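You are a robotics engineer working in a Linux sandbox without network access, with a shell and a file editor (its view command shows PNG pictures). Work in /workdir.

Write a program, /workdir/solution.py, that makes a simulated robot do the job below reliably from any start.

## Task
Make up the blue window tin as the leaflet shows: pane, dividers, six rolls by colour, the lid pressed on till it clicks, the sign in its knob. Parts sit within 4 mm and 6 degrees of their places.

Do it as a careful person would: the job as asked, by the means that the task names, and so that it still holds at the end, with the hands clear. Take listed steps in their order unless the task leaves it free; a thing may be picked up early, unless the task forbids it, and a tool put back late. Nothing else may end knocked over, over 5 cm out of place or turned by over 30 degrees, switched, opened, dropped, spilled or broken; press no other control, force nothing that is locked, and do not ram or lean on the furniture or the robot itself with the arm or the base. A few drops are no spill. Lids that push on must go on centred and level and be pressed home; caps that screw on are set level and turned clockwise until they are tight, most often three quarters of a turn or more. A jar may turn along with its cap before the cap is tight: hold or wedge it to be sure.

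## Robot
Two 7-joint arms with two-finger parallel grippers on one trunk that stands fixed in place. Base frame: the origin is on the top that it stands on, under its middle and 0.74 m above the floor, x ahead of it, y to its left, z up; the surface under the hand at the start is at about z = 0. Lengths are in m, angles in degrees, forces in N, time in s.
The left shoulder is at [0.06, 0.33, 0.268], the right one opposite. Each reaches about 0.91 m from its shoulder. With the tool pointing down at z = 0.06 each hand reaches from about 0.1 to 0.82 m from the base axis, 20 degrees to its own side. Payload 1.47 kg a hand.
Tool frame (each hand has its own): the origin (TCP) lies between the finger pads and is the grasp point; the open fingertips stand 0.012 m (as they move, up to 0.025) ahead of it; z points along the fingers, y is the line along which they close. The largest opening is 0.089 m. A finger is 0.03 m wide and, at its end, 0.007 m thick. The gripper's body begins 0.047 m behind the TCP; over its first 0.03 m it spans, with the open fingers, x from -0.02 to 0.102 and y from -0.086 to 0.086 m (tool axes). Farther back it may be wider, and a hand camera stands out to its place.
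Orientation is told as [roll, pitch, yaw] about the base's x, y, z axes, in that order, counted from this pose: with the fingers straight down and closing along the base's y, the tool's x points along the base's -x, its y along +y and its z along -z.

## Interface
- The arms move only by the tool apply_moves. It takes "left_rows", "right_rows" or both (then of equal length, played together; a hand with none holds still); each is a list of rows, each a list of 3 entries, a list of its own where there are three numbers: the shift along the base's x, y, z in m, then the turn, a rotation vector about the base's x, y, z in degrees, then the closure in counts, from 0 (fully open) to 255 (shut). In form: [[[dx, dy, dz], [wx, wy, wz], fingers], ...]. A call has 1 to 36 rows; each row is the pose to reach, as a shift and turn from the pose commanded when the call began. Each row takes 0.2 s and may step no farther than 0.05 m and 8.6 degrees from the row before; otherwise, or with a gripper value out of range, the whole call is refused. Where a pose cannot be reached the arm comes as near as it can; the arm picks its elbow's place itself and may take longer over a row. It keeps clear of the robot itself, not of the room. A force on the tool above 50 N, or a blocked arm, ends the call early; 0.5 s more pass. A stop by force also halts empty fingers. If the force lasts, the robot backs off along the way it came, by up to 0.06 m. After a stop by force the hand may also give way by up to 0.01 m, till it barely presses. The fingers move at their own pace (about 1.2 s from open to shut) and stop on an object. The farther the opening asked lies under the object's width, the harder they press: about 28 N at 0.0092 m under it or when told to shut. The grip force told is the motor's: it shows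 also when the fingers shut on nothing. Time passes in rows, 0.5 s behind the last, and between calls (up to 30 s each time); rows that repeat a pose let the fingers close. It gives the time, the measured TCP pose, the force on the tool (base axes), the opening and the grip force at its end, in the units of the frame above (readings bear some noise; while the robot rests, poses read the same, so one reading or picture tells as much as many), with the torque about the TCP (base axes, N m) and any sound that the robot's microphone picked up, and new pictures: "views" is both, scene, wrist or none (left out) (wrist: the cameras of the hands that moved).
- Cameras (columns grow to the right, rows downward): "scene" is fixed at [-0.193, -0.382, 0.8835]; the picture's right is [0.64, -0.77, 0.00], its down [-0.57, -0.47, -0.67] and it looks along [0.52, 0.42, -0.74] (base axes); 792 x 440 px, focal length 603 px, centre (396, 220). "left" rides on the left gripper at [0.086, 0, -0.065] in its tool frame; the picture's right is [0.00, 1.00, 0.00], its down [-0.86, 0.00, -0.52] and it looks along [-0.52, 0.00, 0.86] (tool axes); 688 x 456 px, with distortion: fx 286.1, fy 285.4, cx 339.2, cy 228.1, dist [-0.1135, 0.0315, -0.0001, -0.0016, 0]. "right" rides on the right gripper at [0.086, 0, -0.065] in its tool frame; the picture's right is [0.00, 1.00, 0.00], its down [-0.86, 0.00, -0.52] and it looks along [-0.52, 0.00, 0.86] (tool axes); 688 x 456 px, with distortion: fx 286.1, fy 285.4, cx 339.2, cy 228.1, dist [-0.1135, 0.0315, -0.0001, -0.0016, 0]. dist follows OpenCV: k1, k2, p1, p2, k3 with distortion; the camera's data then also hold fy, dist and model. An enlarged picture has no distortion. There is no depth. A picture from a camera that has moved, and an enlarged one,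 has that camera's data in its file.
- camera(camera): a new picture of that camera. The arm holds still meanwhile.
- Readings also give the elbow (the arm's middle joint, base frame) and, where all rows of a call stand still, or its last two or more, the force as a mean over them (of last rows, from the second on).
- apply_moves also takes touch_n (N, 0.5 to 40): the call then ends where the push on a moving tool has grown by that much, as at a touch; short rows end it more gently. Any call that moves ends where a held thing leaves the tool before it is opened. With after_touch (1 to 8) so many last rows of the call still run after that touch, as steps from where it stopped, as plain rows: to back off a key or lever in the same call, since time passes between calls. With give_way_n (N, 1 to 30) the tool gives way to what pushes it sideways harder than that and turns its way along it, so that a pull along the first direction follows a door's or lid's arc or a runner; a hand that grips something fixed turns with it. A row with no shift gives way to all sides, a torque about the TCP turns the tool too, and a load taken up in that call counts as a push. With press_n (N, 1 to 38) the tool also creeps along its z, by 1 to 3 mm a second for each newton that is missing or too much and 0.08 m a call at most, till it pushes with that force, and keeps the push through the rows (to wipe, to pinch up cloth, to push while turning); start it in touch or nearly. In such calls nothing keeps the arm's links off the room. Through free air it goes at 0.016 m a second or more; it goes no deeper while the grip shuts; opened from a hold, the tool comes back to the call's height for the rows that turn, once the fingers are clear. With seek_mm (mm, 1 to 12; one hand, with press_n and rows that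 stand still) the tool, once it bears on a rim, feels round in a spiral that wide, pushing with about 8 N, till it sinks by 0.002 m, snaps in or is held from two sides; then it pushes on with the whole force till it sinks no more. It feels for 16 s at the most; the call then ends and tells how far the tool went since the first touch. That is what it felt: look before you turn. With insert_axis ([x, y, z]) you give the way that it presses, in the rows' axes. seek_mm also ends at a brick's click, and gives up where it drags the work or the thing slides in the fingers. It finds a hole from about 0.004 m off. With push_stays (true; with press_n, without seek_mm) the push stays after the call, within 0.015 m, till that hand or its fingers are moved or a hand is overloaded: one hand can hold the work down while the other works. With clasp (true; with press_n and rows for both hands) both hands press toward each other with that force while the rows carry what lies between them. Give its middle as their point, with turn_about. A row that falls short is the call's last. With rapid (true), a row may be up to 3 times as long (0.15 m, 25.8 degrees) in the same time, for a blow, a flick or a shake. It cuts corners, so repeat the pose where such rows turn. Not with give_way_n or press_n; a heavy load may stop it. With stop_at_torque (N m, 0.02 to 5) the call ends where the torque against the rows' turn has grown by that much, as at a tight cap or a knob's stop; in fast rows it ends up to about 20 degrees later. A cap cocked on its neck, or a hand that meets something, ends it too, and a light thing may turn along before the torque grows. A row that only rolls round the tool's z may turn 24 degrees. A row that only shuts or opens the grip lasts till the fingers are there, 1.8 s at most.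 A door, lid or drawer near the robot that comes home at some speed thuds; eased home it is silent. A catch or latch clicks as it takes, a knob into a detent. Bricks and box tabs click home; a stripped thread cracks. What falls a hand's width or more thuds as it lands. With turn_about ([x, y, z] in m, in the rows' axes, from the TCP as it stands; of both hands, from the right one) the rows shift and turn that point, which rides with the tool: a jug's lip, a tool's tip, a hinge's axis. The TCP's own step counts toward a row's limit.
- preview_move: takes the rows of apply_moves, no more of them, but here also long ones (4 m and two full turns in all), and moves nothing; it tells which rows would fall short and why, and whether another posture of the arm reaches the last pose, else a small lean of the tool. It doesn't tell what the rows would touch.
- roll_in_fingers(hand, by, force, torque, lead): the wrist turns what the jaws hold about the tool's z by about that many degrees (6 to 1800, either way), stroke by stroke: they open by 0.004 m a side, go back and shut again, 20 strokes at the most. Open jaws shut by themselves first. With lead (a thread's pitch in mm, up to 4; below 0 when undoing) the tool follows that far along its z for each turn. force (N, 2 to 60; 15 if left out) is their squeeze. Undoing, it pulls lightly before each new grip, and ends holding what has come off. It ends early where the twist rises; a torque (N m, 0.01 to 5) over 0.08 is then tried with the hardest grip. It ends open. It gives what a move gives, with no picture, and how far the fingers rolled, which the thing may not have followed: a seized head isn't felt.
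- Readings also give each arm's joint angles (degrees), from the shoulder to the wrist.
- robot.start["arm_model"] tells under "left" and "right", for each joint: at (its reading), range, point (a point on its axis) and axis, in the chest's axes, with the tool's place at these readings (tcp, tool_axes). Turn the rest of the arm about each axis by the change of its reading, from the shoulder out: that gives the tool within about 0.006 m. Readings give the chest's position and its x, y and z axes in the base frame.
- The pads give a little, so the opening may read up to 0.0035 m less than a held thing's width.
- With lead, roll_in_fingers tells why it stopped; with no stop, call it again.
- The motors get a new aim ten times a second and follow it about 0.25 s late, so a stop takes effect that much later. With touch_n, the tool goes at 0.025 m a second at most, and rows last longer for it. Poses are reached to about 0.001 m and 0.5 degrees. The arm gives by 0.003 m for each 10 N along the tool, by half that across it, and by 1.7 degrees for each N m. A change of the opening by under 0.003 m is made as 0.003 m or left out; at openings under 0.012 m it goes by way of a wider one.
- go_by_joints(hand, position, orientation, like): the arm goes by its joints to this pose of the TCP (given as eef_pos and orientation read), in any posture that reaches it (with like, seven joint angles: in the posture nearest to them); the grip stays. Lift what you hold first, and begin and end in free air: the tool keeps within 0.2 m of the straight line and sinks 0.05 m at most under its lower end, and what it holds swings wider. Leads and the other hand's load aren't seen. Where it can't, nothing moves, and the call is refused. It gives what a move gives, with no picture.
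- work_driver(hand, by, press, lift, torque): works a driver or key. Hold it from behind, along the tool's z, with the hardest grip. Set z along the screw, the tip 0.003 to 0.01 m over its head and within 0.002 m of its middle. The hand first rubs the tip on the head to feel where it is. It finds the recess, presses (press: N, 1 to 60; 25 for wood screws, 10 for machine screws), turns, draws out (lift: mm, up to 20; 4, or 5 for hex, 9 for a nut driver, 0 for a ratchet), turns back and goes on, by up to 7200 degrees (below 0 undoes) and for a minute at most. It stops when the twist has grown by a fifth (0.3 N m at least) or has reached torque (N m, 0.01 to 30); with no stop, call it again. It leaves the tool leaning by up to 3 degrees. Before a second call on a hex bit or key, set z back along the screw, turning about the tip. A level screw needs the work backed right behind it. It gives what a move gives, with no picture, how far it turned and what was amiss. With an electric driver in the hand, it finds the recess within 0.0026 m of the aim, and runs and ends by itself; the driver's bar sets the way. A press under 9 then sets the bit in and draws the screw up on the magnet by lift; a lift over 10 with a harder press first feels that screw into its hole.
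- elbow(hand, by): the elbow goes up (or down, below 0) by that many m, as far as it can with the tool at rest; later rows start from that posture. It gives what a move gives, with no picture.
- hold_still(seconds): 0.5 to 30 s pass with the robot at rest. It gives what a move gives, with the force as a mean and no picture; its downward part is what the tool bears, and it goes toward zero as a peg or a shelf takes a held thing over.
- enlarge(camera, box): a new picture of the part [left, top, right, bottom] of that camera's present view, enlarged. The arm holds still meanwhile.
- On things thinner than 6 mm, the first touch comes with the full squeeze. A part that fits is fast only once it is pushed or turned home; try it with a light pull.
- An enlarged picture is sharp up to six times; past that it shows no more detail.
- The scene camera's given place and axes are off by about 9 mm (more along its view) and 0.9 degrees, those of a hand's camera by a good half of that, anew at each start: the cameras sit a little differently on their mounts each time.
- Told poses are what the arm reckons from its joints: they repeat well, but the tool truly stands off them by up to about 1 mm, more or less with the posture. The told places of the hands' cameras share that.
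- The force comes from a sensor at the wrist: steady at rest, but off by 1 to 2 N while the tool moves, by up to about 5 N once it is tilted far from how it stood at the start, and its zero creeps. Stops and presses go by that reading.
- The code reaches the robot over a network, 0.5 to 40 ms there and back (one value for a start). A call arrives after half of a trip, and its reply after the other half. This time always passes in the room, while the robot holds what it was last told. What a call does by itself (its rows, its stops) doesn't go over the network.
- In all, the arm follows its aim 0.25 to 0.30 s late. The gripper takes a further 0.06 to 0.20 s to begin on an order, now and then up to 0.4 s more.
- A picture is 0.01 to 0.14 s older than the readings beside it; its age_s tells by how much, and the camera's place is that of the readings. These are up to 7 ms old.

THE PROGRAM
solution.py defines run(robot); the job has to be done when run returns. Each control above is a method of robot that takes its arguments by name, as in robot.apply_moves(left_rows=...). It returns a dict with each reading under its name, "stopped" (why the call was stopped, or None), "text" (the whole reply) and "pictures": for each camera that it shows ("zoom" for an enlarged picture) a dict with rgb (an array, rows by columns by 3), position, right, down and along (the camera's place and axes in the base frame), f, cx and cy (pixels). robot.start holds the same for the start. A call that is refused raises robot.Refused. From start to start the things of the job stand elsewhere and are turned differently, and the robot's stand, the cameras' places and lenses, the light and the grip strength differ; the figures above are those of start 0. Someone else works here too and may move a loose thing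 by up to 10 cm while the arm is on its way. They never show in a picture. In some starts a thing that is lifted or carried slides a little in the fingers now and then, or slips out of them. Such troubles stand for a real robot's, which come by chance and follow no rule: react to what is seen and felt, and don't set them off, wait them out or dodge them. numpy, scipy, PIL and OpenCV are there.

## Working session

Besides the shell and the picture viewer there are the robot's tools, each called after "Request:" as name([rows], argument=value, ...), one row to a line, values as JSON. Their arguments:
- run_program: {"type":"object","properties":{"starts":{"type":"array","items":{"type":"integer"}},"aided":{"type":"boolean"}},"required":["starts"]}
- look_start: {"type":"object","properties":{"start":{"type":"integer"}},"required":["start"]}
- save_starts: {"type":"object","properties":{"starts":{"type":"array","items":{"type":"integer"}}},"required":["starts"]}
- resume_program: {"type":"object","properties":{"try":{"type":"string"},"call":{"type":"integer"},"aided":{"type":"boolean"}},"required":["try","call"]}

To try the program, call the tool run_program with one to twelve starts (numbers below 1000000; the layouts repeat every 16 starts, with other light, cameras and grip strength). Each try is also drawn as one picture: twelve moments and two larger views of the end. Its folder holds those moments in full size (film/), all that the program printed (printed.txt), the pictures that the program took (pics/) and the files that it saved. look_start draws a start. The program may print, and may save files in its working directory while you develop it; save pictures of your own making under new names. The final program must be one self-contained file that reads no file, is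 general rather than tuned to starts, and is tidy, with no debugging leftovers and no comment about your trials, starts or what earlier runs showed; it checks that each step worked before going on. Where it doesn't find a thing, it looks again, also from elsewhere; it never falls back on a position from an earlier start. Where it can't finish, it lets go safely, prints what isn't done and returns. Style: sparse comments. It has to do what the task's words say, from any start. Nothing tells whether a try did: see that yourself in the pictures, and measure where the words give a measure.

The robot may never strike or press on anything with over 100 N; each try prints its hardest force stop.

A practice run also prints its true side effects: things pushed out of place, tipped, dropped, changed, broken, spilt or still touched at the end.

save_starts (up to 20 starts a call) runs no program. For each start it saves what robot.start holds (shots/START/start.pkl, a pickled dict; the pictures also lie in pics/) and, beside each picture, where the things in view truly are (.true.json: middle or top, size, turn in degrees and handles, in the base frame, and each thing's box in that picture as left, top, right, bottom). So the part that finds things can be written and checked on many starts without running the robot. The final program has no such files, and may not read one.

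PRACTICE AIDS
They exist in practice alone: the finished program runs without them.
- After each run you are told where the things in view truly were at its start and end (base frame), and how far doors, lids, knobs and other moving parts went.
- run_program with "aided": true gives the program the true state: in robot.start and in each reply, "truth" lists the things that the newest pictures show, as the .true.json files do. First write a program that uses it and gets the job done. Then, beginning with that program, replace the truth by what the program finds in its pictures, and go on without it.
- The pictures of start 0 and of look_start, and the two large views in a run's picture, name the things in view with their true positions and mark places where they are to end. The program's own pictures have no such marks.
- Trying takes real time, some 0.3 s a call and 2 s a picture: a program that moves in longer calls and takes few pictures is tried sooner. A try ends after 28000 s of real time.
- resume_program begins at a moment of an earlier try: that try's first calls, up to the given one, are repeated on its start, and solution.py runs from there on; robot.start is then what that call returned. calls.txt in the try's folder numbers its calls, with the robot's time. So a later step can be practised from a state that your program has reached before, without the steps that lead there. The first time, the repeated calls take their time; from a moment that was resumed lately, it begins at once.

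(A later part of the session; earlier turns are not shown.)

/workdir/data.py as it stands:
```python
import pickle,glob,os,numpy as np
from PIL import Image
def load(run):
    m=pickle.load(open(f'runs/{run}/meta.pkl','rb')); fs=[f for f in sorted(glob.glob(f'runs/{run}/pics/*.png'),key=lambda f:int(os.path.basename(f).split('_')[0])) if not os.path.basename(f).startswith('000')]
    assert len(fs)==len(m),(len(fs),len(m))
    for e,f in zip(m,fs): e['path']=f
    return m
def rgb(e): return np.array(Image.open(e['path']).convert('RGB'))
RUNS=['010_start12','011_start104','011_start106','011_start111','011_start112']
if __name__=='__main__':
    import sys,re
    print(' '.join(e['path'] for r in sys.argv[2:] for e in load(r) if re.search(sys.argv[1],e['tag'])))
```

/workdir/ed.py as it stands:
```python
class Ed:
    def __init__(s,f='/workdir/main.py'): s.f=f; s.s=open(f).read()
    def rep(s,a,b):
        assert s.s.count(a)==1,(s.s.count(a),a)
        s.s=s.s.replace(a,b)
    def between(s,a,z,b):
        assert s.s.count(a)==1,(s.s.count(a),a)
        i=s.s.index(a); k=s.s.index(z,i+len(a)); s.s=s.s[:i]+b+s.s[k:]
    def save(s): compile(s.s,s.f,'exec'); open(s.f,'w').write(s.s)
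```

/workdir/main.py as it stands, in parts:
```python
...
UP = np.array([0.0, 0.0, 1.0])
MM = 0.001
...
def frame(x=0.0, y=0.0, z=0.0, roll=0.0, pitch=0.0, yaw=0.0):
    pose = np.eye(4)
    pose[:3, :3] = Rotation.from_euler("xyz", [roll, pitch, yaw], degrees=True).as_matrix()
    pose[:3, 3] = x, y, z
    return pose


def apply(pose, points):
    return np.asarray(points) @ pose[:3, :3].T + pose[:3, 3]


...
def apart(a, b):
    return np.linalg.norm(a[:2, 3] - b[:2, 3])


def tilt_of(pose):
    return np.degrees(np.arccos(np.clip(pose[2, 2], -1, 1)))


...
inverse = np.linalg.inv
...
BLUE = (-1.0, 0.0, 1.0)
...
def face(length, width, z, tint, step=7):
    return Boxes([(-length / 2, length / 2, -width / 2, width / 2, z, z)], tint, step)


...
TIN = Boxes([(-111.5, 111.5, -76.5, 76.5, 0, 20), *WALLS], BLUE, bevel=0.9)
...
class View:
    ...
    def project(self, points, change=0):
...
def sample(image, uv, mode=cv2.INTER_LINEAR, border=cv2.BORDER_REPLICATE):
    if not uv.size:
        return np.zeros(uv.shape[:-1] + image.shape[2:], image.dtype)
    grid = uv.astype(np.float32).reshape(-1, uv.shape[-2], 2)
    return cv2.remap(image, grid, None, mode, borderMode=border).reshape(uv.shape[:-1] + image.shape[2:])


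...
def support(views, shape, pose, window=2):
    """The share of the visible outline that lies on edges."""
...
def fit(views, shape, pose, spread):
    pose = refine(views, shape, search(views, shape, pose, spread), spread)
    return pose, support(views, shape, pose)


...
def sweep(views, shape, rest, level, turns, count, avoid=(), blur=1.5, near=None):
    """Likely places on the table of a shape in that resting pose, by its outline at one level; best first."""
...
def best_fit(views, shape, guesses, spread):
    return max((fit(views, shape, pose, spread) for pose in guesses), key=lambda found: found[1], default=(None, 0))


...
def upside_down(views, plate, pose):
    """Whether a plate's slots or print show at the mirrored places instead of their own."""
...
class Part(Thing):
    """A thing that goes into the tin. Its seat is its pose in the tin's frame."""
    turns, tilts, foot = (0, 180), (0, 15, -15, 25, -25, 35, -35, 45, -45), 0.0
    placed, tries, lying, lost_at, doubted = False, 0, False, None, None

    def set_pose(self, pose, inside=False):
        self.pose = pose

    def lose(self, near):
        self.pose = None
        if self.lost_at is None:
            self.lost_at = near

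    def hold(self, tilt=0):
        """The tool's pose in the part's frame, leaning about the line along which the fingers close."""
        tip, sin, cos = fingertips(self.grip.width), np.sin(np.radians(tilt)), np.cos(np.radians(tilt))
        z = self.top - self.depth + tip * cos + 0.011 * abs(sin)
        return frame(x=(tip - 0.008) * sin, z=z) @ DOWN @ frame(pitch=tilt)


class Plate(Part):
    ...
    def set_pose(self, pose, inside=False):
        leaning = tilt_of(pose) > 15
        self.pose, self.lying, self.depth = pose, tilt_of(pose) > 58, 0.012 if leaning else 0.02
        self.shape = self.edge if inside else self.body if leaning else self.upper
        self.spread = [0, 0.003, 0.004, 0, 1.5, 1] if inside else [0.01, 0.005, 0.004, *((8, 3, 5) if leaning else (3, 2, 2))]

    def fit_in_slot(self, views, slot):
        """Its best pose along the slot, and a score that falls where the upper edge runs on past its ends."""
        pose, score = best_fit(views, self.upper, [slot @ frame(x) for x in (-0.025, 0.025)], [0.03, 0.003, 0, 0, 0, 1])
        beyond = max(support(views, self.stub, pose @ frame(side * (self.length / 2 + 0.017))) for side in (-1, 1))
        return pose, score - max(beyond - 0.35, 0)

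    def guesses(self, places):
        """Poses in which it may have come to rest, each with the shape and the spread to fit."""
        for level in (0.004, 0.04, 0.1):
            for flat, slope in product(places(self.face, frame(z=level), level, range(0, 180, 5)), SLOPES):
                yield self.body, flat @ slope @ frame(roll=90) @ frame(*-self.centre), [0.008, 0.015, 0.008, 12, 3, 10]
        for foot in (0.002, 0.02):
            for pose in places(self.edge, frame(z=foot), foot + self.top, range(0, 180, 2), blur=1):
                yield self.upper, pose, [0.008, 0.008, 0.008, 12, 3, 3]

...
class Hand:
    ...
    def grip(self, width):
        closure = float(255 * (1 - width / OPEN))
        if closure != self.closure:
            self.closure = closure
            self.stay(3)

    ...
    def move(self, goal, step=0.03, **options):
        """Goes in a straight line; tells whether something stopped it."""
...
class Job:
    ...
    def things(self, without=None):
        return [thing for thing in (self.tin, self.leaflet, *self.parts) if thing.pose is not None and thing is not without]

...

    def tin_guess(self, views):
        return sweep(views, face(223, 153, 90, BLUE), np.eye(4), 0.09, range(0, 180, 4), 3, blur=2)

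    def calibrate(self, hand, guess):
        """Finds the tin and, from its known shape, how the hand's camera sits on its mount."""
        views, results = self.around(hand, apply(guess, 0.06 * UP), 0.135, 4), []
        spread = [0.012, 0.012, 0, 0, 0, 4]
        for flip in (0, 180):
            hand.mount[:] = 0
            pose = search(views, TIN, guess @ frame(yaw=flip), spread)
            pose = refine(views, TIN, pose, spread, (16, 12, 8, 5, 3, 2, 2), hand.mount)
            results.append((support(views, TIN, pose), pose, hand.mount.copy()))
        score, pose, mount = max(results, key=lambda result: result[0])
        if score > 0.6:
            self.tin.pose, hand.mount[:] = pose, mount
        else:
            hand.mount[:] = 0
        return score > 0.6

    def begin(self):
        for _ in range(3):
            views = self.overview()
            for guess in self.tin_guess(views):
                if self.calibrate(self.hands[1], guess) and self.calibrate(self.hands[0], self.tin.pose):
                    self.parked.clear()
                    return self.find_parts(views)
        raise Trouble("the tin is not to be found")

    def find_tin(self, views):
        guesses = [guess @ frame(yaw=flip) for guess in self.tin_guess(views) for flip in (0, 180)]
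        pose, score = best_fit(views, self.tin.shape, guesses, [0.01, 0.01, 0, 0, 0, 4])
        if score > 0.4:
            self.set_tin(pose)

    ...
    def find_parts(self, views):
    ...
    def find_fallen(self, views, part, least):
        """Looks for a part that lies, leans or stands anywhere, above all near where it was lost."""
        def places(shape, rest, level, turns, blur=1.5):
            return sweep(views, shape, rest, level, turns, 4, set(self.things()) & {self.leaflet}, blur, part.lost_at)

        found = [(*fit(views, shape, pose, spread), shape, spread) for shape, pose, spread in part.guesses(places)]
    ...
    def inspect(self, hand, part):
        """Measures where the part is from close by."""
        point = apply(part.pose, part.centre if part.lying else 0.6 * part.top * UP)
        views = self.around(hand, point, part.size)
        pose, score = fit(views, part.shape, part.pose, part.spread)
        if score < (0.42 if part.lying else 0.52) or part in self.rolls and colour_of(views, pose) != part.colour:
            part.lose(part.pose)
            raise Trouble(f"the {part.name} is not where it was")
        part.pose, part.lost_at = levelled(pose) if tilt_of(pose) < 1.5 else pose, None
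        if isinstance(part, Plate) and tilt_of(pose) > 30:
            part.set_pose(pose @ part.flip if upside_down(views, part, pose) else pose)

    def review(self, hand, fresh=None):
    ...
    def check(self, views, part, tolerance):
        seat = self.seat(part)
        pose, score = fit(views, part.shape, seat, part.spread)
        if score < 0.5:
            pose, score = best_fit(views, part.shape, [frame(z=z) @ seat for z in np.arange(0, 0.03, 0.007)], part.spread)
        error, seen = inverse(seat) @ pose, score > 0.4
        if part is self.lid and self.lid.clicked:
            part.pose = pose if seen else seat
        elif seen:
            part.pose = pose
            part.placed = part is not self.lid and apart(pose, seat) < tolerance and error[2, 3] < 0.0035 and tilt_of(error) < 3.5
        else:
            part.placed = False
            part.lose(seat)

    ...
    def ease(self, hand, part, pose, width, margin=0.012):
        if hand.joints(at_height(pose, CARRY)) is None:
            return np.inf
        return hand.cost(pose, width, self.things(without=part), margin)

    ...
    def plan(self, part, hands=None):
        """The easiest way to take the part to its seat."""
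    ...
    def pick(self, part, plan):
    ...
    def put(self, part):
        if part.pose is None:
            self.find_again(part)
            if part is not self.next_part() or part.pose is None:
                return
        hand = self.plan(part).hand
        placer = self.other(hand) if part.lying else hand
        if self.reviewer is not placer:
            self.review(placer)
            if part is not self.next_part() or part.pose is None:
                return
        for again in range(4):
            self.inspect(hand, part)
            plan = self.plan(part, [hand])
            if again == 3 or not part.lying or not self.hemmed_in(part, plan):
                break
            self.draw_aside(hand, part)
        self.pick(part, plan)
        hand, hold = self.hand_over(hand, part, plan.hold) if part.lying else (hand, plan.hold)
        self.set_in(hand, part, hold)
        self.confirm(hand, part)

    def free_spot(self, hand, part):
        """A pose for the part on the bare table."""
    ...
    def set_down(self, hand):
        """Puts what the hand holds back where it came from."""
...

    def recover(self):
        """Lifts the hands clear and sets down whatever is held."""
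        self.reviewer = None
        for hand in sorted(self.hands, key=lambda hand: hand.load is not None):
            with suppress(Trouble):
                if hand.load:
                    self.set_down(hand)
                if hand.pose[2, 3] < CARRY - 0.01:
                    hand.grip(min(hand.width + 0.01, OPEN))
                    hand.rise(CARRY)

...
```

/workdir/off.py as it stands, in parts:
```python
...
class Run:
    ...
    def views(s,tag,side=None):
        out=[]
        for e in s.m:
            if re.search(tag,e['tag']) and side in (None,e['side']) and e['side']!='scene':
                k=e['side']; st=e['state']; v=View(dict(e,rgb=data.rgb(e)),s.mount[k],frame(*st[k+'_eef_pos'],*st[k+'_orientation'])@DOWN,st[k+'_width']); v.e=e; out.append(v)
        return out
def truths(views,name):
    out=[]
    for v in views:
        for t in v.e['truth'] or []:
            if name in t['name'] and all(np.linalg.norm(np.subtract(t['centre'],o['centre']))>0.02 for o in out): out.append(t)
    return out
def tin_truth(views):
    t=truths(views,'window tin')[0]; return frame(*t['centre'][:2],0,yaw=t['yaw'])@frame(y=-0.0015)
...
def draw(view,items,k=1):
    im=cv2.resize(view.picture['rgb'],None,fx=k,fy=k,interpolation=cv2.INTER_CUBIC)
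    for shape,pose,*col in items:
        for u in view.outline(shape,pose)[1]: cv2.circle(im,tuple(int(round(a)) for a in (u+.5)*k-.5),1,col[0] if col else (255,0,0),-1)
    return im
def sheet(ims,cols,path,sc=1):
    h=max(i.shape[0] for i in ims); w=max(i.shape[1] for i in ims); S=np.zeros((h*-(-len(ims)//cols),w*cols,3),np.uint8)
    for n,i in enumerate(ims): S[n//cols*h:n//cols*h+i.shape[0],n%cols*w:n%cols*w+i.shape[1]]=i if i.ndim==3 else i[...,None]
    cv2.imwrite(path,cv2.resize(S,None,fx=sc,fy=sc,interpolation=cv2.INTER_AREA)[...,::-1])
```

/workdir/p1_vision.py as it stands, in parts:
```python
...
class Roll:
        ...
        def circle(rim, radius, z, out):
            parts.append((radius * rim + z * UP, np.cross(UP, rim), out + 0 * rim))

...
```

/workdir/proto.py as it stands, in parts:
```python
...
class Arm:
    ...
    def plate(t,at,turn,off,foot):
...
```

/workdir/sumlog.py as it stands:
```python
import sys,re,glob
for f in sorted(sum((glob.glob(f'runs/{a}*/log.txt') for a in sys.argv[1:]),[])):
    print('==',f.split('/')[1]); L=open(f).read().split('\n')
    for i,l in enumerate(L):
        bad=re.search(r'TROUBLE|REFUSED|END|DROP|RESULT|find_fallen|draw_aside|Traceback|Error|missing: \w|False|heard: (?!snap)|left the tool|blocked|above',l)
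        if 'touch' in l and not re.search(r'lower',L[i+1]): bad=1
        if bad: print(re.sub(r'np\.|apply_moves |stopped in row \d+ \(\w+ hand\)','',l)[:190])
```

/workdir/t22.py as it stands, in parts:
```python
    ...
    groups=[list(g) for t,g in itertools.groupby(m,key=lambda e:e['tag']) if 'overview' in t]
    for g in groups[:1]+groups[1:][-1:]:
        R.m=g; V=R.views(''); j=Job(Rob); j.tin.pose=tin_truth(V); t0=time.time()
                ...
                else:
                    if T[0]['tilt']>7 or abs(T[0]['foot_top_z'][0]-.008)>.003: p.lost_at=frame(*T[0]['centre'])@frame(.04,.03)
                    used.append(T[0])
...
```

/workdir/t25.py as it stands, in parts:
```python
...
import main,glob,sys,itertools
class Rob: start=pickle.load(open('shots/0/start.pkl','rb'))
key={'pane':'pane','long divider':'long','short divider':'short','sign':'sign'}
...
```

```bash
cd /workdir && python3 sumlog.py 021 | grep -v "find_parts\|END" | cut -c1-200; tail -5 runs/021_start326/log.txt | cut -c1-200
```

```text
== 021_start320
   236   #131 left [311.8 146.4 148.6] F [0.4, -1.0, 0.5] w 0.0029 : touch
   316   #169 left [340.7 415.5 239.9] F [-0.6, -0.5, -0.1] w 0.0148 heard: thud
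   320 DROP short divider 0.54 [340.7 415.5 239.8][180.0 0.2 87.1]
   320 TROUBLE #172 set_in:short_divider the short divider is not in the fingers []
   503   #269 left [339.2 414.7 203.9] F [0.5, -0.5, -0.3] w 0.0 : the held thing left the tool
   503 TROUBLE #269 pick:short_divider the short divider is not in the fingers [0.92]
   563 find_fallen:short_divider #310 [0.78, 0.78, 0.78, 0.78, 0.78, 0.78] [288.0 418.8 40.4][108.3 -0.2 86.6] vs truth [0.3 -0.6 -0.3] tilt 71
   627   #341 left [310.6 369.9 45.4] F [0.1, -0.7, 0.1] w 0.0468 : the held thing left the tool
   628 TROUBLE #342 pick:short_divider the short divider is not in the fingers [0.76]
   689 find_fallen:short_divider #383 [0.66, 0.66, 0.66, 0.66, 0.58, 0.66] [287.5 445.7 43.2][114.0 -0.1 86.8] vs truth [1.4 3.4 0.7] tilt 46
   744 TROUBLE #413 pick:short_divider the short divider seems to have been moved [0.47]
   805 TROUBLE #449 pick:short_divider the short divider is not in the fingers [0.5]
   870 find_fallen:short_divider #493 [0.63, 0.58, 0.51, 0.53, 0.48, 0.47] [283.1 445.5 53.6][131.2 0.2 86.7] vs truth [0.8 0.1 -9.3] tilt 46
   870 RESULT [('pane', 1, True), ('long divider', 1, True), ('short divider', 2, True), ('short divider', 5, False)]
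== 021_start321
   147 DROP pane 0.67 [346.1 62.8 239.7][179.9 0.2 -18.2]
   148 TROUBLE #94 set_in:pane the pane is not in the fingers []
   206 find_fallen:pane #134 [0.64, 0.65, 0.63, 0.59, 0.59, 0.56] [268.4 65.5 9.6][-17.0 0.2 13.6] vs truth [21.0 51.7 61.5] tilt 90
   247 TROUBLE #156 inspect:pane the pane is not where it was [0.44]
   308 find_fallen:pane #197 [0.73, 0.64, 0.73, 0.65, 0.63, 0.55] [222.5 81.9 5.7][1.8 0.5 13.9] vs truth [-19.4 81.9 39.0] tilt 90
   356 TROUBLE #223 inspect:pane the pane is not where it was [0.5]
   411 find_fallen:pane #262 [0.7, 0.68, 0.62, 0.66, 0.57, 0.57] [269.1 91.3 5.7][0.5 0.2 13.7] vs truth [27.8 80.0 41.2] tilt 90
   466 TROUBLE #289 pick:pane the pane seems to have been moved [0.48]
   482 RESULT [('pane', 5, False), ('long divider', 0, False)]
== 021_start322
   165   #105 right [233.0 -155.9 240.3] F [0.4, -1.0, -0.4] w 0.0356 heard: thud
   169 DROP lid 0.19 [233.0 -155.8 240.3][177.7 16.3 73.5]
   170 TROUBLE #108 set_in:lid the lid is not in the fingers []
   398 DROP sign 0.91 [222.4 121.1 258.2][-179.9 25.2 14.9]
   399 TROUBLE #250 set_in:sign the sign is not in the fingers []
   459 find_fallen:sign #295 [0.96, 0.96, 0.96, 0.96, 0.96, 0.47] [206.6 169.6 110.6][89.9 -0.1 10.0] vs truth [0.6 -0.3 -1.4] tilt 90
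   606 RESULT [('lid', 2, True), ('sign', 2, True)]
== 021_start323
   248 DROP long divider 0.28 [339.9 205.5 239.8][-179.8 0.0 -54.2]
   249 TROUBLE #148 set_in:long_divider the long divider is not in the fingers []
   309 find_fallen:long_divider #187 [0.95, 0.95, 0.95, 0.95, 0.95, 0.95] [337.8 192.0 46.2][90.1 -24.7 123.6] vs truth [-0.4 0.3 -0.2] tilt 90
   526 DROP short divider 0.47 [271.0 136.3 240.0][-177.4 -0.1 -75.7]
   527 TROUBLE #309 set_in:short_divider the short divider is not in the fingers []
   675 RESULT [('pane', 1, True), ('long divider', 2, True), ('short divider', 2, True)]
== 021_start324
   252   #146 left [236.8 27.1 240.0] F [0.1, 0.3, 0.0] w 0.0147 heard: thud
   255 DROP long divider 0.82 [236.7 27.1 239.9][-179.9 -0.1 -25.8]
   256 TROUBLE #149 set_in:long_divider the long divider is not in the fingers []
   458 DROP short divider 0.94 [180.5 -13.4 240.0][-180.0 14.8 -101.3]
   459 TROUBLE #267 set_in:short_divider the short divider is not in the fingers []
   538 find_fallen:short_divider #315 [0.93, 0.7, 0.7, 0.7, 0.93, 0.7] [125.9 -36.4 46.5][90.5 -35.7 95.4] vs truth [1.1 0.9 0.8] tilt 90
   620   #357 right [157.2 0.0 206.9] F [0.1, -0.1, -0.2] w 0.0473 : the held thing left the tool
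   620 TROUBLE #357 pick:short_divider the short divider is not in the fingers [0.92]
   688 find_fallen:short_divider #401 [0.94, 0.94, 0.94, 0.94, 0.94, 0.78] [127.9 -37.3 46.0][91.0 -34.9 98.0] vs truth [0.2 0.6 0.6] tilt 90
   816   #469 left [181.5 -7.2 126.5] F [-0.2, 0.0, 1.0] w 0.0028 : touch
   820   #472 left [181.7 -5.9 126.4] F [-0.1, -0.2, 0.9] w 0.0028 : touch
   824   #475 left [181.1 -8.3 126.5] F [0.2, 0.0, 0.6] w 0.0028 : touch
   828   #478 left [181.6 -5.2 126.3] F [0.2, 0.0, 0.9] w 0.0028 : touch
   869 check:short_divider #503 False [0.94] [-0.0 -1.1 3.6][-0.0 -2.7 0.1] vs truth [-0.2 -0.8 0.6] tilt 3
   997 RESULT [('pane', 1, True), ('long divider', 2, True), ('short divider', 4, True)]
== 021_start325
   152   #94 left [346.6 173.1 239.8] F [0.2, 0.2, -0.5] w 0.015 heard: thud
   156 DROP pane 0.72 [346.6 173.1 239.8][180.0 -0.1 -29.4]
   156 TROUBLE #97 set_in:pane the pane is not in the fingers []
   214 find_fallen:pane #136 [0.52, 0.54, 0.5, 0.51, 0.36, 0.38] [222.2 178.7 6.1][0.6 -0.6 11.5] vs truth [-126.7 35.2 7.1] tilt 0
   256 TROUBLE #161 inspect:pane the pane is not where it was [0.52]
   315 find_fallen:pane #201 [0.59, 0.51, 0.55, 0.45, 0.49, 0.42] [224.9 180.2 8.4][1.1 -1.1 10.9] vs truth [-124.3 34.6 10.0] tilt 0
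   373 TROUBLE #233 pick:pane the pane seems to have been moved [0.35]
   439 tin_in_place #277 (False_, [0.04])
   497 TROUBLE #316 review the tin is not to be found [0.31, 0.4, 0.05]
   540 RESULT [('pane', 5, False), ('long divider', 0, False)]
== 021_start326
    40   REFUSED #27 go_by_joints left [ 0.312 -0.259  0.234] [   0.   -0. -131.] it found no way there; nothing moved
    40   REFUSED #28 go_by_joints left [ 0.325 -0.275  0.234] [   0.   -0. -151.] it found no way there; nothing moved
    40   REFUSED #29 go_by_joints left [ 0.295 -0.248  0.234] [   0.   -0. -111.] it found no way there; nothing moved
    40   REFUSED #30 go_by_joints left [ 0.343 -0.265  0.269] [   0.   -0. -151.] it found no way there; nothing moved
    40 TROUBLE #30 calibrate there is no way to a close look []
    40   REFUSED #28 go_by_joints left [ 0.325 -0.275  0.234] [   0.   -0. -151.] it found no way there; nothing moved
    40   REFUSED #29 go_by_joints left [ 0.295 -0.248  0.234] [   0.   -0. -111.] it found no way there; nothing moved
    40   REFUSED #30 go_by_joints left [ 0.343 -0.265  0.269] [   0.   -0. -151.] it found no way there; nothing moved
    40 TROUBLE #30 calibrate there is no way to a close look []
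    42 END mem 204 [('pane', 0), ('long divider', 0), ('short divider', 0), ('short divider', 0), ('white roll', 0), ('white roll', 0), ('pink roll', 0), ('pink roll', 0), ('green roll', 0), ('green r
```

```bash
cd /workdir; grep -h "check:" runs/021_start32[0345]/log.txt | cut -c1-140; grep -h "check:\(pane\|long\|short\|sign\|lid\)" runs/020*/log.txt | awk '{print $2,$4,$5}' | sort | awk '{a[$1]=a[$1] " " $3} END {for (k in a) print k, a[k]}'; grep -h "check:.*roll" runs/020*/log.txt | awk '{print $5}' | sort | head -8 | tr '\n' ' '
```

```text
   187 check:pane #106 True [0.65] [-0.0 1.2 -4.5][0.0 -0.2 -0.3] vs truth [-0.8 1.1 -4.5] tilt 0
   276 check:long_divider #149 True [0.96] [-0.0 -0.6 -0.0][0.0 -0.2 -0.1] vs truth [0.3 -0.4 -0.0] tilt 0
   465 check:short_divider #250 True [0.99] [-0.0 -0.4 0.4][-0.0 0.1 -0.1] vs truth [0.3 0.0 0.4] tilt 0
   206 check:pane #124 True [0.78] [0.0 -0.3 -0.7][0.0 -0.1 -0.2] vs truth [-0.9 0.6 -0.7] tilt 0
   461 check:long_divider #266 True [0.95] [-0.0 0.0 0.3][0.0 0.0 -0.1] vs truth [0.3 -0.2 0.3] tilt 0
   675 check:short_divider #396 True [0.97] [0.0 -0.4 0.4][-0.0 -0.0 -0.1] vs truth [0.7 -0.7 0.4] tilt 0
   210 check:pane #124 True [0.68] [0.0 -1.1 2.4][-0.0 1.2 0.1] vs truth [0.6 -1.4 2.4] tilt 0
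   410 check:long_divider #238 True [0.62] [0.0 -0.5 -0.5][0.0 0.8 -0.3] vs truth [-8.0 -65.7 -86.6] tilt 0
   869 check:short_divider #503 False [0.94] [-0.0 -1.1 3.6][-0.0 -2.7 0.1] vs truth [-0.2 -0.8 0.6] tilt 3
   997 check:short_divider #573 True [0.81] [-0.0 -0.5 3.0][0.0 -2.8 0.1] vs truth [3.2 -0.1 -0.2] tilt 2
check:sign  [0.96] [0.95] [0.98] [0.99]
check:pane  [0.78] [0.86] [0.91] [0.9]
check:short_divider  [0.92] [0.96] [0.97] [1.0] [1.0] [1.0] [1.0] [1.0]
check:long_divider  [0.94] [0.96] [0.96] [0.97]
check:lid  [0.74] [0.74] [0.76] [0.79] [0.79] [0.79] [0.79] [0.83] [0.8] [0.8] [0.8] [0.8] [0.92] [0.92]
[0.82] [0.82] [0.83] [0.83] [0.83] [0.83] [0.83] [0.83] 
```

```bash
cd /workdir && cat > see.py <<'E'
import sys
from off import *
# see.py cols scale run:lo-hi[:tag] ...
ims=[]
for a in sys.argv[3:]:
    r,rng,*tag=a.split(':'); lo,hi=map(int,rng.split('-')); R=Run(r); R.m=[e for e in R.m if lo<=e['n']<=hi]
    for v in R.views(tag[0] if tag else ''):
        im=v.picture['rgb'].copy(); cv2.putText(im,'%s #%d %s'%(r[-3:],v.e['n'],v.e['tag'][-22:]),(5,22),0,.7,(255,0,0),2); ims.append(im)
sheet(ims,int(sys.argv[1]),'v/a.png',float(sys.argv[2]))
E
python3 see.py 4 0.6 021_start320:311-342:'inspect|pick' 021_start324:316-357:'inspect|pick'; grep "pick:\|hand_over\|inspect" runs/021_start32[234]/log.txt | cut -c15-220 | tail -22
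```

```text
323/log.txt:   354 inspect:long_divider #214 left [0.94] [337.5 192.0 46.2][90.4 -24.9 123.6] vs truth [-0.2 0.1 -0.4] tilt 90
323/log.txt:   378 pick:long_divider #223 left [0.79] cost 4 tilt 25 0.0559 [-48.0 16.0 28.0][-90.0 0.0 180.0]
323/log.txt:   406 hand_over:long_divider #239 ([0.74], '[0.0 0.0 65.0][180.0 0.0 -0.0]')
323/log.txt:   498 inspect:short_divider #294 left [0.93] [287.5 248.5 7.8][-4.9 0.0 94.8] vs truth [-0.7 0.0 -0.3] tilt 5
323/log.txt:   519 pick:short_divider #304 left [0.93] cost 10 tilt 5 0.003 
323/log.txt:   606 inspect:short_divider #360 left [0.86] [330.3 312.5 8.0][0.0 0.0 94.6] vs truth [-0.5 -0.2 0.0] tilt 0
323/log.txt:   626 pick:short_divider #369 left [0.93] cost 10 tilt 0 0.003 
324/log.txt:   137 inspect:pane #88 left [0.66] [398.8 304.1 8.0][0.0 0.0 92.2] vs truth [-0.8 0.3 -0.0] tilt 0
324/log.txt:   155 pick:pane #97 left [1.0] cost 2 tilt 0 0.0028 
324/log.txt:   226 inspect:long_divider #134 left [0.84] [349.4 302.1 7.9][0.0 0.0 92.3] vs truth [-0.9 -0.4 -0.1] tilt 0
324/log.txt:   246 pick:long_divider #143 left [0.97] cost 1 tilt 0 0.0028 
324/log.txt:   337 inspect:long_divider #201 left [0.55] [299.7 290.4 10.6][-0.9 2.0 91.8] vs truth [263.9 -70.3 -71.4] tilt 0
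324/log.txt:   358 pick:long_divider #211 left [0.5] cost 1 tilt 2 0.0028 
324/log.txt:   429 inspect:short_divider #251 left [0.62] [252.0 268.0 8.2][0.0 0.0 92.1] vs truth [-1.0 -1.9 0.2] tilt 0
324/log.txt:   451 pick:short_divider #262 left [0.97] cost 11 tilt 15 0.0028 
324/log.txt:   594 inspect:short_divider #346 right [0.84] [181.5 -30.9 46.1][-90.0 -35.8 95.4] vs truth [0.9 -0.6 -0.7] tilt 90
324/log.txt:   620 TROUBLE #357 pick:short_divider the short divider is not in the fingers [0.92]
324/log.txt:   741 inspect:short_divider #432 right [0.85] [183.0 -29.5 45.0][-89.4 -35.2 97.5] vs truth [-0.1 -0.4 -0.3] tilt 90
324/log.txt:   768 pick:short_divider #443 right [0.9] cost 12 tilt 54 0.0542 [47.7 -9.0 21.5][-71.6 4.8 -14.2]
324/log.txt:   796 hand_over:short_divider #460 ([0.76], '[-20.0 0.0 65.0][180.0 0.0 -0.0]')
324/log.txt:   922 inspect:short_divider #535 right [0.91] [178.1 -24.1 6.9][-0.0 -2.9 78.3] vs truth [-0.3 -0.9 -0.2] tilt 3
324/log.txt:   946 pick:short_divider #546 right [0.94] cost 22 tilt 3 0.0028 
```

View /workdir/v/a.png

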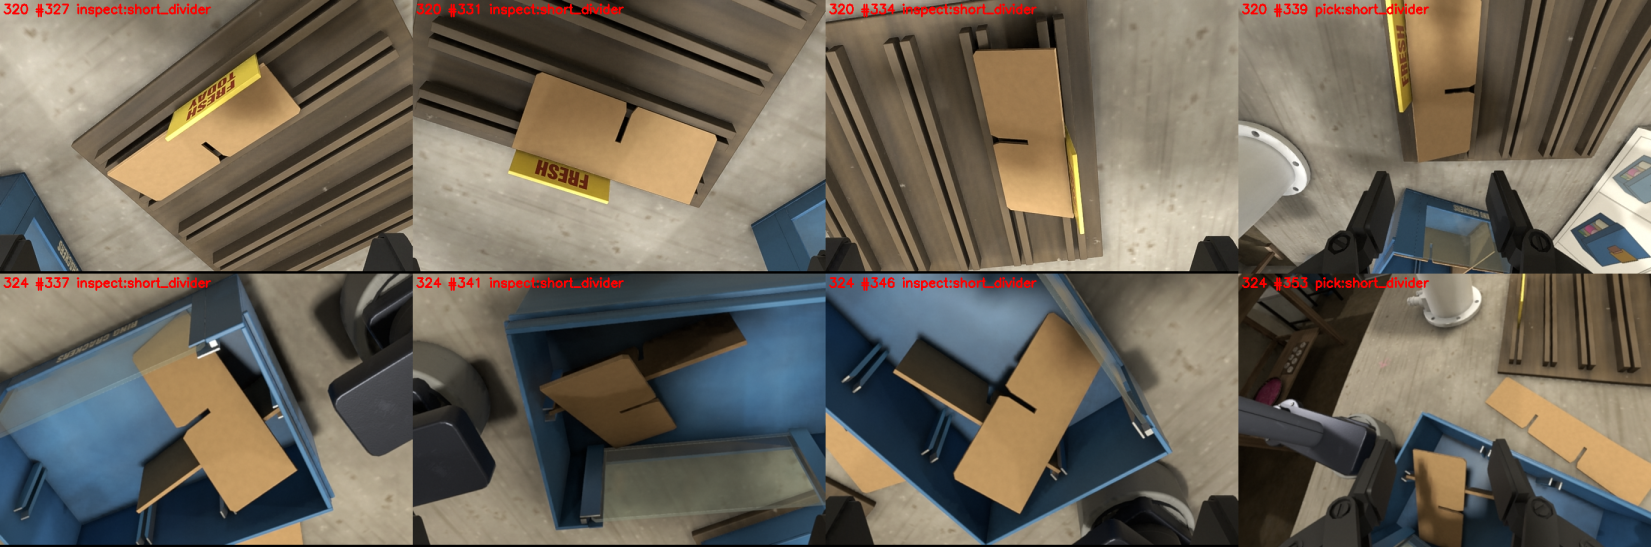

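```bash
cd /workdir && cat > t28.py <<'E'
from off import *
import main,glob,sys,itertools
class Rob: start=pickle.load(open('shots/0/start.pkl','rb'))
key={'pane':'pane','long_divider':'long','short_divider':'short','sign':'sign'}
j=Job(Rob); P={'pane':j.pane,'long_divider':j.long,'short_divider':j.shorts[0],'sign':j.sign}
res={}
for r in sorted(glob.glob('runs/017*')+glob.glob('runs/02[01]*'))[int(sys.argv[1])::2]:
    R=Run(r[5:]); m=R.m
    for t,g in itertools.groupby(m,key=lambda e:e['tag']):
        n=t.replace('inspect:','')
        if n not in P: continue
        R.m=list(g); V=R.views('')
        c=np.mean([v.told[:3,3]-v.told[:3,2]*(v.told[2,3]-.04)/v.told[2,2] for v in V],0)
        T=min(truths(V,key[n]),key=lambda t:np.linalg.norm(t['centre']-c),default=None)
        if not T or T['tilt']>7 or np.linalg.norm(T['centre']-c)>.03 or abs(T['foot_top_z'][0]-.008)>.002: continue
        for k in [n]+{'long_divider':['short_divider'],'short_divider':['long_divider']}.get(n,[]):
            p=P[k]; p.set_pose(frame(*T['centre'][:2],.008,yaw=T['yaw'])@frame(0 if k==n else .039))
            pose,s=fit(V,p.shape,p.pose,p.spread)
            w,b=([support(V,p.stub,pose@frame(sd*(p.length/2+x))) for sd in (-1,1)] for x in (-.017,.017))
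            res.setdefault((k,n),[]).append('%.0f/%.0f/%.0f'%(100*s,100*min(w),100*max(b)))
for k in sorted(res): print(k,*res[k])
E
(python3 t28.py 0 > o0.txt &  python3 t28.py 1 > o1.txt; wait); sort o0.txt o1.txt
```

```text
('long_divider', 'long_divider') 84/54/12 89/71/4 88/76/15 90/77/10 90/76/5 84/80/4
('long_divider', 'long_divider') 89/81/6 88/76/10 86/81/7 88/81/6 89/72/4 90/76/12 84/77/7
('long_divider', 'short_divider') 62/14/3 64/1/10 67/12/3 68/9/4 62/1/2 77/1/21 69/10/2 65/2/10 66/2/2 66/8/4 67/7/8 66/0/10 68/9/7 47/5/6
('long_divider', 'short_divider') 66/3/27 67/6/5 65/9/4 68/2/3 67/5/26 65/4/6 68/4/4 67/4/29 66/11/3 69/4/3 61/3/3 63/13/3
('pane', 'pane') 92/75/25 92/78/14 88/76/10 92/79/20 78/54/31 94/81/13 93/80/10 93/82/9
('pane', 'pane') 95/80/14 90/84/27 94/82/5 95/81/17 92/76/10 88/80/14 67/55/3
('short_divider', 'long_divider') 72/54/49 84/71/70 75/80/66 77/81/68 79/80/79 73/80/63
('short_divider', 'long_divider') 74/81/66 78/76/69 72/76/77 73/81/65 87/77/77 77/81/66 71/81/45
('short_divider', 'short_divider') 92/75/28 87/81/8 92/81/8 82/76/3 88/76/26 87/75/14 85/80/8 90/75/30 93/80/5 94/80/4 93/80/6 86/80/3
('short_divider', 'short_divider') 93/80/2 94/80/10 84/85/5 89/76/17 88/77/8 93/80/21 91/80/3 94/80/10 83/75/5 94/81/7 94/76/8 93/81/9 94/75/7 62/51/7
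('sign', 'sign') 90/80/25 93/80/3 94/81/1 96/81/2 79/80/7 94/81/2 93/80/2 93/81/1 72/54/8 76/60/5 91/81/28 73/54/5 76/54/5
('sign', 'sign') 91/58/6 80/54/3 92/82/6 80/55/3
```

```bash
cd /workdir && python3 - <<'E'
from ed import Ed
e=Ed()
e.between("    def fit_in_slot(self, views, slot):","    def guesses(self, places):",'''    def misfit(self, views, pose):
        """How plainly the upper edge stops short of its ends or runs on past them, as another plate's would."""
        within, beyond = ([support(views, self.stub, pose @ frame(side * (self.length / 2 + x))) for side in (-1, 1)]
                          for x in (-0.017, 0.017))
        return 1.5 * (max(0.35 - min(within), 0) + max(max(beyond) - 0.35, 0))

    def fit_in_slot(self, views, slot):
        pose, score = best_fit(views, self.upper, [slot @ frame(x) for x in (-0.025, 0.025)], [0.03, 0.003, 0, 0, 0, 1])
        return pose, score - self.misfit(views, pose)

    def measure(self, views):
        pose, score = super().measure(views)
        if self.shape is self.upper:
            return pose, score - self.misfit(views, pose)
        if self.shape is self.body:
            # Its lower edge may be hidden.
            high = (pose if tilt_of(pose) < 90 else pose @ self.flip) @ frame(z=self.top)
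            guesses = [high @ frame(roll=roll) @ frame(z=-self.top) for roll in range(-24, 25, 8)]
            other, other_score = best_fit(views, self.upper, guesses, [0.003, 0.003, 0.003, 4, 1, 1])
            if other_score > support(views, self.upper, guesses[3]) + 0.05:
                pose, score = other, other_score
            if tilt_of(pose) > 30 and upside_down(views, self, pose):
                pose = pose @ self.flip
            self.set_pose(pose)
        return pose, score

''')
e.rep('''    def lose(self, near):''','''    def measure(self, views):
        return fit(views, self.shape, self.pose, self.spread)

    def lose(self, near):''')
e.rep('''        pose, score = fit(views, part.shape, part.pose, part.spread)
        if score < (0.42 if part.lying else 0.52) or''','''        pose, score = part.measure(views)
        if score < (0.42 if part.lying else 0.5) or''')
e.rep('''        if isinstance(part, Plate) and tilt_of(pose) > 30:
            part.set_pose(pose @ part.flip if upside_down(views, part, pose) else pose)
''','')
e.rep('''        leaning = tilt_of(pose) > 15
        self.pose, self.lying, self.depth = pose, tilt_of(pose) > 58, 0.012 if leaning else 0.02
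''','''        self.inverted = tilt_of(pose) > 122 and len(self.marks) > 0
        self.pose = pose @ self.flip if tilt_of(pose) > 122 else pose
        self.lying, leaning = tilt_of(self.pose) > 58, tilt_of(pose) > 15
        self.depth = 0.012 if leaning else 0.02
''')
e.rep('''            if tilt_of(pose) > 30 and upside_down(views, self, pose):
                pose = pose @ self.flip
            self.set_pose(pose)
        return pose, score
''','''            self.set_pose(pose @ self.flip if upside_down(views, self, pose) else pose)
            return self.pose, score
        return pose, score
''')
e.rep("    placed, tries, lying, lost_at, doubted = False, 0, False, None, None","    placed, tries, lying, inverted, lost_at, doubted = False, 0, False, False, None, None")
e.rep('''        self.pick(part, plan)
''','''        self.pick(part, plan)
        if part.inverted:
            return self.tip_over(hand, part, plan.hold)
''')
e.rep('''    def recover(self):''','''    def tip_over(self, hand, plate, hold):
        """Lays a plate that is held by its foot on the table, to be taken anew."""
        spot = self.free_spot(hand, plate)
        poses = [spot @ frame(z=0.002, yaw=turn) @ frame(y=0.02 * side, roll=50 * side) @ hold for turn in (0, 180) for side in (-1, 1)]
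        hand.origin = min(poses, key=lambda pose: self.ease(hand, plate, pose, plate.grip.release))
        self.set_down(hand)
        hand.move(hand.aim @ frame(z=-0.04), step=0.005)
        plate.lose(spot)

    def recover(self):''')
e.rep('''        pose, score = fit(views, part.shape, seat, part.spread)
        if score < 0.5:
            pose, score = best_fit(views, part.shape, [frame(z=z) @ seat for z in np.arange(0, 0.03, 0.007)], part.spread)
        error, seen = inverse(seat) @ pose, score > 0.4
''','''        pose, score = fit(views, part.shape, seat, np.minimum(part.spread, [0.002, 0.002, 0.0005, 1, 0.3, 1]))
        other = best_fit(views, part.shape, [frame(z=z) @ seat for z in np.arange(0, 0.03 if score < 0.5 else MM, 0.007)], part.spread)
        if other[1] > score + 0.12:
            pose, score = other
        error, seen = inverse(seat) @ pose, score > (0.4 if part in (self.pane, self.lid) else 0.55)
''')
e.rep('''            for guess in self.tin_guess(views):
                if self.calibrate(self.hands[1], guess) and self.calibrate(self.hands[0], self.tin.pose):
                    self.parked.clear()
                    return self.find_parts(views)
''','''            for guess, _ in self.tin_guesses(views):
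                with suppress(Trouble):
                    if self.calibrate(self.hands[1], guess) and self.calibrate(self.hands[0], self.tin.pose):
                        self.parked.clear()
                        return self.find_parts(views)
''')
e.between("    def tin_guess(self, views):","    def calibrate",'''    def tin_guesses(self, views):
        places = sweep(views, face(223, 153, 90, BLUE), np.eye(4), 0.09, range(0, 180, 4), 3, blur=2)
        found = [best_fit(views, self.tin.shape, [place, place @ frame(yaw=180)], [0.01, 0.01, 0, 0, 0, 4]) for place in places]
        return sorted(found, key=lambda item: -support(views, self.tin.shape, item[0], 6))

''')
e.between("        guesses = [guess @ frame(yaw=flip) for guess in self.tin_guess(views)","        if score > 0.4:\n            self.set_tin","        pose, score = self.tin_guesses(views)[0]\n")
e.rep('''        def places(shape, rest, level, turns, blur=1.5):
            return sweep(views, shape, rest, level, turns, 4, set(self.things()) & {self.leaflet}, blur, part.lost_at)
''','''        def places(shape, rest, level, turns, blur=1.5, alone=False):
            avoid = [thing for thing in self.things() if alone or thing is self.leaflet]
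            return sweep(views, shape, rest, level, turns, 4, avoid, blur, part.lost_at)
''')
e.rep("foot + self.top, range(0, 180, 2), blur=1):","foot + self.top, range(0, 180, 2), blur=1, alone=True):")
e.save()
E
cat > t29.py <<'E'
from off import *
import main,glob,sys,itertools
class Rob: start=pickle.load(open('shots/0/start.pkl','rb'))
for r in sorted(glob.glob('runs/01[79]*')+glob.glob('runs/02[01]*'))[int(sys.argv[1])::2]:
    R=Run(r[5:]); R.mount={k:np.zeros(6) for k in R.mount}
    R.m=[list(g) for t,g in itertools.groupby(R.m,key=lambda e:e['tag']) if 'overview' in t][0]; V=R.views(''); j=Job(Rob); T=tin_truth(V)
    print(r[-3:],*['%d:%.2f'%(1000*apart(p,T),support(V,TIN,p,6)) for p,s in j.tin_guesses(V)],end=' | ')
E
(python3 t29.py 0 > o0.txt &  python3 t29.py 1 > o1.txt; wait); cat o0.txt o1.txt; echo
sed -i 's/groups\[:1\]+groups\[1:\]\[-1:\]/groups[:1]/; s/glob.glob(.runs\/01\[79\]\*.)/glob.glob("runs\/01[79]*")+glob.glob("runs\/02*")/' t22.py; (python3 t22.py 0 > o0.txt &  python3 t22.py 1 > o1.txt; wait); cat o0.txt o1.txt | sed 's/[a-z]*=//g' | tr '\n' '|'
```

```text
214 6:0.79 322:0.43 174:0.36 | 216 6:0.69 258:0.49 208:0.36 | 219 4:0.72 291:0.41 244:0.33 | 300 1:0.97 50:0.40 258:0.36 | 302 3:0.88 6:0.82 297:0.51 | 304 6:0.74 288:0.35 335:0.21 | 306 1:0.69 318:0.47 298:0.33 | 214 6:0.80 323:0.45 174:0.36 | 217 2:0.89 28:0.48 280:0.28 | 320 4:0.79 300:0.63 250:0.24 | 322 8:0.59 324:0.45 200:0.32 | 324 2:0.82 293:0.61 269:0.28 | 326 5:0.88 315:0.41 274:0.38 | 215 3:0.91 4:0.82 47:0.41 | 217 1:0.89 29:0.49 279:0.28 | 221 6:0.82 385:0.41 323:0.33 | 301 6:0.86 331:0.44 265:0.37 | 303 5:0.77 326:0.50 43:0.41 | 305 1:0.73 19:0.55 299:0.55 | 307 2:0.85 356:0.45 48:0.41 | 215 3:0.91 3:0.84 46:0.40 | 218 10:0.74 26:0.61 327:0.42 | 321 11:0.67 77:0.49 305:0.44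 | 323 4:0.91 340:0.45 317:0.27 | 325 1:0.87 329:0.51 271:0.31 | 
214 0 1 1 1 1 18s|216 2 2 1 2 1 25s|219 0 0 0 0 0 26s|300 2 1 1 0 0 28s|302 0 1 1 2 1 20s|304 0 1 1 0 2 23s|306 2 1 1 1 1 18s|214 0 1 1 1 1 18s|217 1 0 2 1 2 19s|320 0 1 2 0 3 25s|322 1 2 2 4 3 17s|324 1 0 1 1 0 20s|326 3 3 1 1 2 21s|215 1 2 0 2 2 23s|217 1 0 3 0 3 22s|221 1 2 0 2 2 23s|301 1 1 0 0 1 23s|303 1 1 0 0 2 25s|305 0 0 0 0 2 20s|307 1 0 1 1 0 18s|215 1 2 1 1 2 25s|218 2 1 2 0 2 30s|321 1 2 1 0 0 20s|323 2 1 1 1 0 19s|325 1 0 0 1 1 18s|
```

```bash
cd /workdir && python3 - <<'E'
from ed import Ed
e=Ed()
e.between("    inner = np.array(list(product(np.linspace(-0.45","\n\nclass Trouble",'''    def contrast(view, place):
        rows = plate.marks[:, None] * UP + np.linspace(-0.45, 0.45, 15)[:, None] * [plate.length, 0, 0]
        marks, rows = (sample(view.log, view.project(apply(place, points))) for points in (plate.marks, rows))
        return abs(marks - np.median(rows, 1)).sum()

    return sum(contrast(view, pose @ plate.flip) - contrast(view, pose) for view in views) > 0
''')
e.rep("range(34, 56, 2)","range(30, 56, 2)"); e.rep("range(2, 24, 2)","range(2, 28, 2)")
e.save()
E
cat > t30.py <<'E'
from off import *
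import main,glob,sys,itertools
class Rob: start=pickle.load(open('shots/0/start.pkl','rb'))
ims=[]
def show(V,p,T):
    p.lose(frame(*T['centre'])); j.find_fallen(V,p,.5)
    if p.pose is None or p.shape is not p.body: return
    pose,s=p.measure(V); print(r[-3:],p.name[:5],'%.2f'%s,int(1000*np.linalg.norm(apply(pose,p.centre)-T['centre'])),int(180-tilt_of(pose) if p.inverted else tilt_of(pose)),T['tilt'],end=' | ')
    if p.inverted: pose=pose@p.flip
    v=max(V,key=lambda v:abs(v.told[:3,2]@pose[:3,1])); im=draw(v,[(p.body,pose)],1)
    for u in v.project(apply(pose,p.marks)): cv2.circle(im,tuple(u.round().astype(int)),1,(0,255,0),-1)
    u=v.project(np.array([T['centre']]))[0].astype(int); ims.append(im[max(u[1]-110,0):u[1]+110,max(u[0]-110,0):u[0]+110])
for r in sorted(glob.glob('runs/019*')):
    R=Run(r[5:]); G=[(t,list(g)) for t,g in itertools.groupby(R.m,key=lambda e:e['tag'])]
    for k in range(1,5):
        j=Job(Rob); j.tin.pose=frame(1,1); p=[0,j.long,*j.shorts,j.sign][k]
        g=[g for t,g in G if 'fallen:%d'%k in t]
        if not g: continue
        R.m=g[-1]; V=R.views(''); c=np.mean([v.told[:3,3]-v.told[:3,2]*(v.told[2,3]-.02)/v.told[2,2] for v in V],0)
        show(V,p,min(truths(V,p.name),key=lambda t:np.linalg.norm(t['centre']-c)))
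r='021_start320'; R=Run(r); G=[list(g) for t,g in itertools.groupby(R.m,key=lambda e:e['tag']) if 'inspect:short' in t]
for g in G[-3:]:
    R.m=g; V=R.views(''); j=Job(Rob); j.tin.pose=frame(1,1); show(V,j.shorts[0],max(truths(V,'short'),key=lambda t:t['centre'][1]))
sheet(ims,7,'v/a.png',1)
E
python3 t30.py
```

```text
300 long  0.95 1 88 87 | 300 short 0.90 147 92 70 | 301 long  0.97 0 89 90 | 301 sign 0.99 0 114 115 | 302 long  0.83 1 92 90 | 302 short 0.88 191 87 1 | 302 short 0.84 227 92 69 | 302 sign 0.85 1 104 99 | 304 sign 0.66 3 75 72 | 305 sign 0.89 0 58 57 | 306 sign 0.89 1 115 116 | 307 sign 0.67 2 76 72 | 320 short 0.70 0 70 71 | 320 short 0.67 124 35 46 | 320 short 0.68 117 23 46 | 
```

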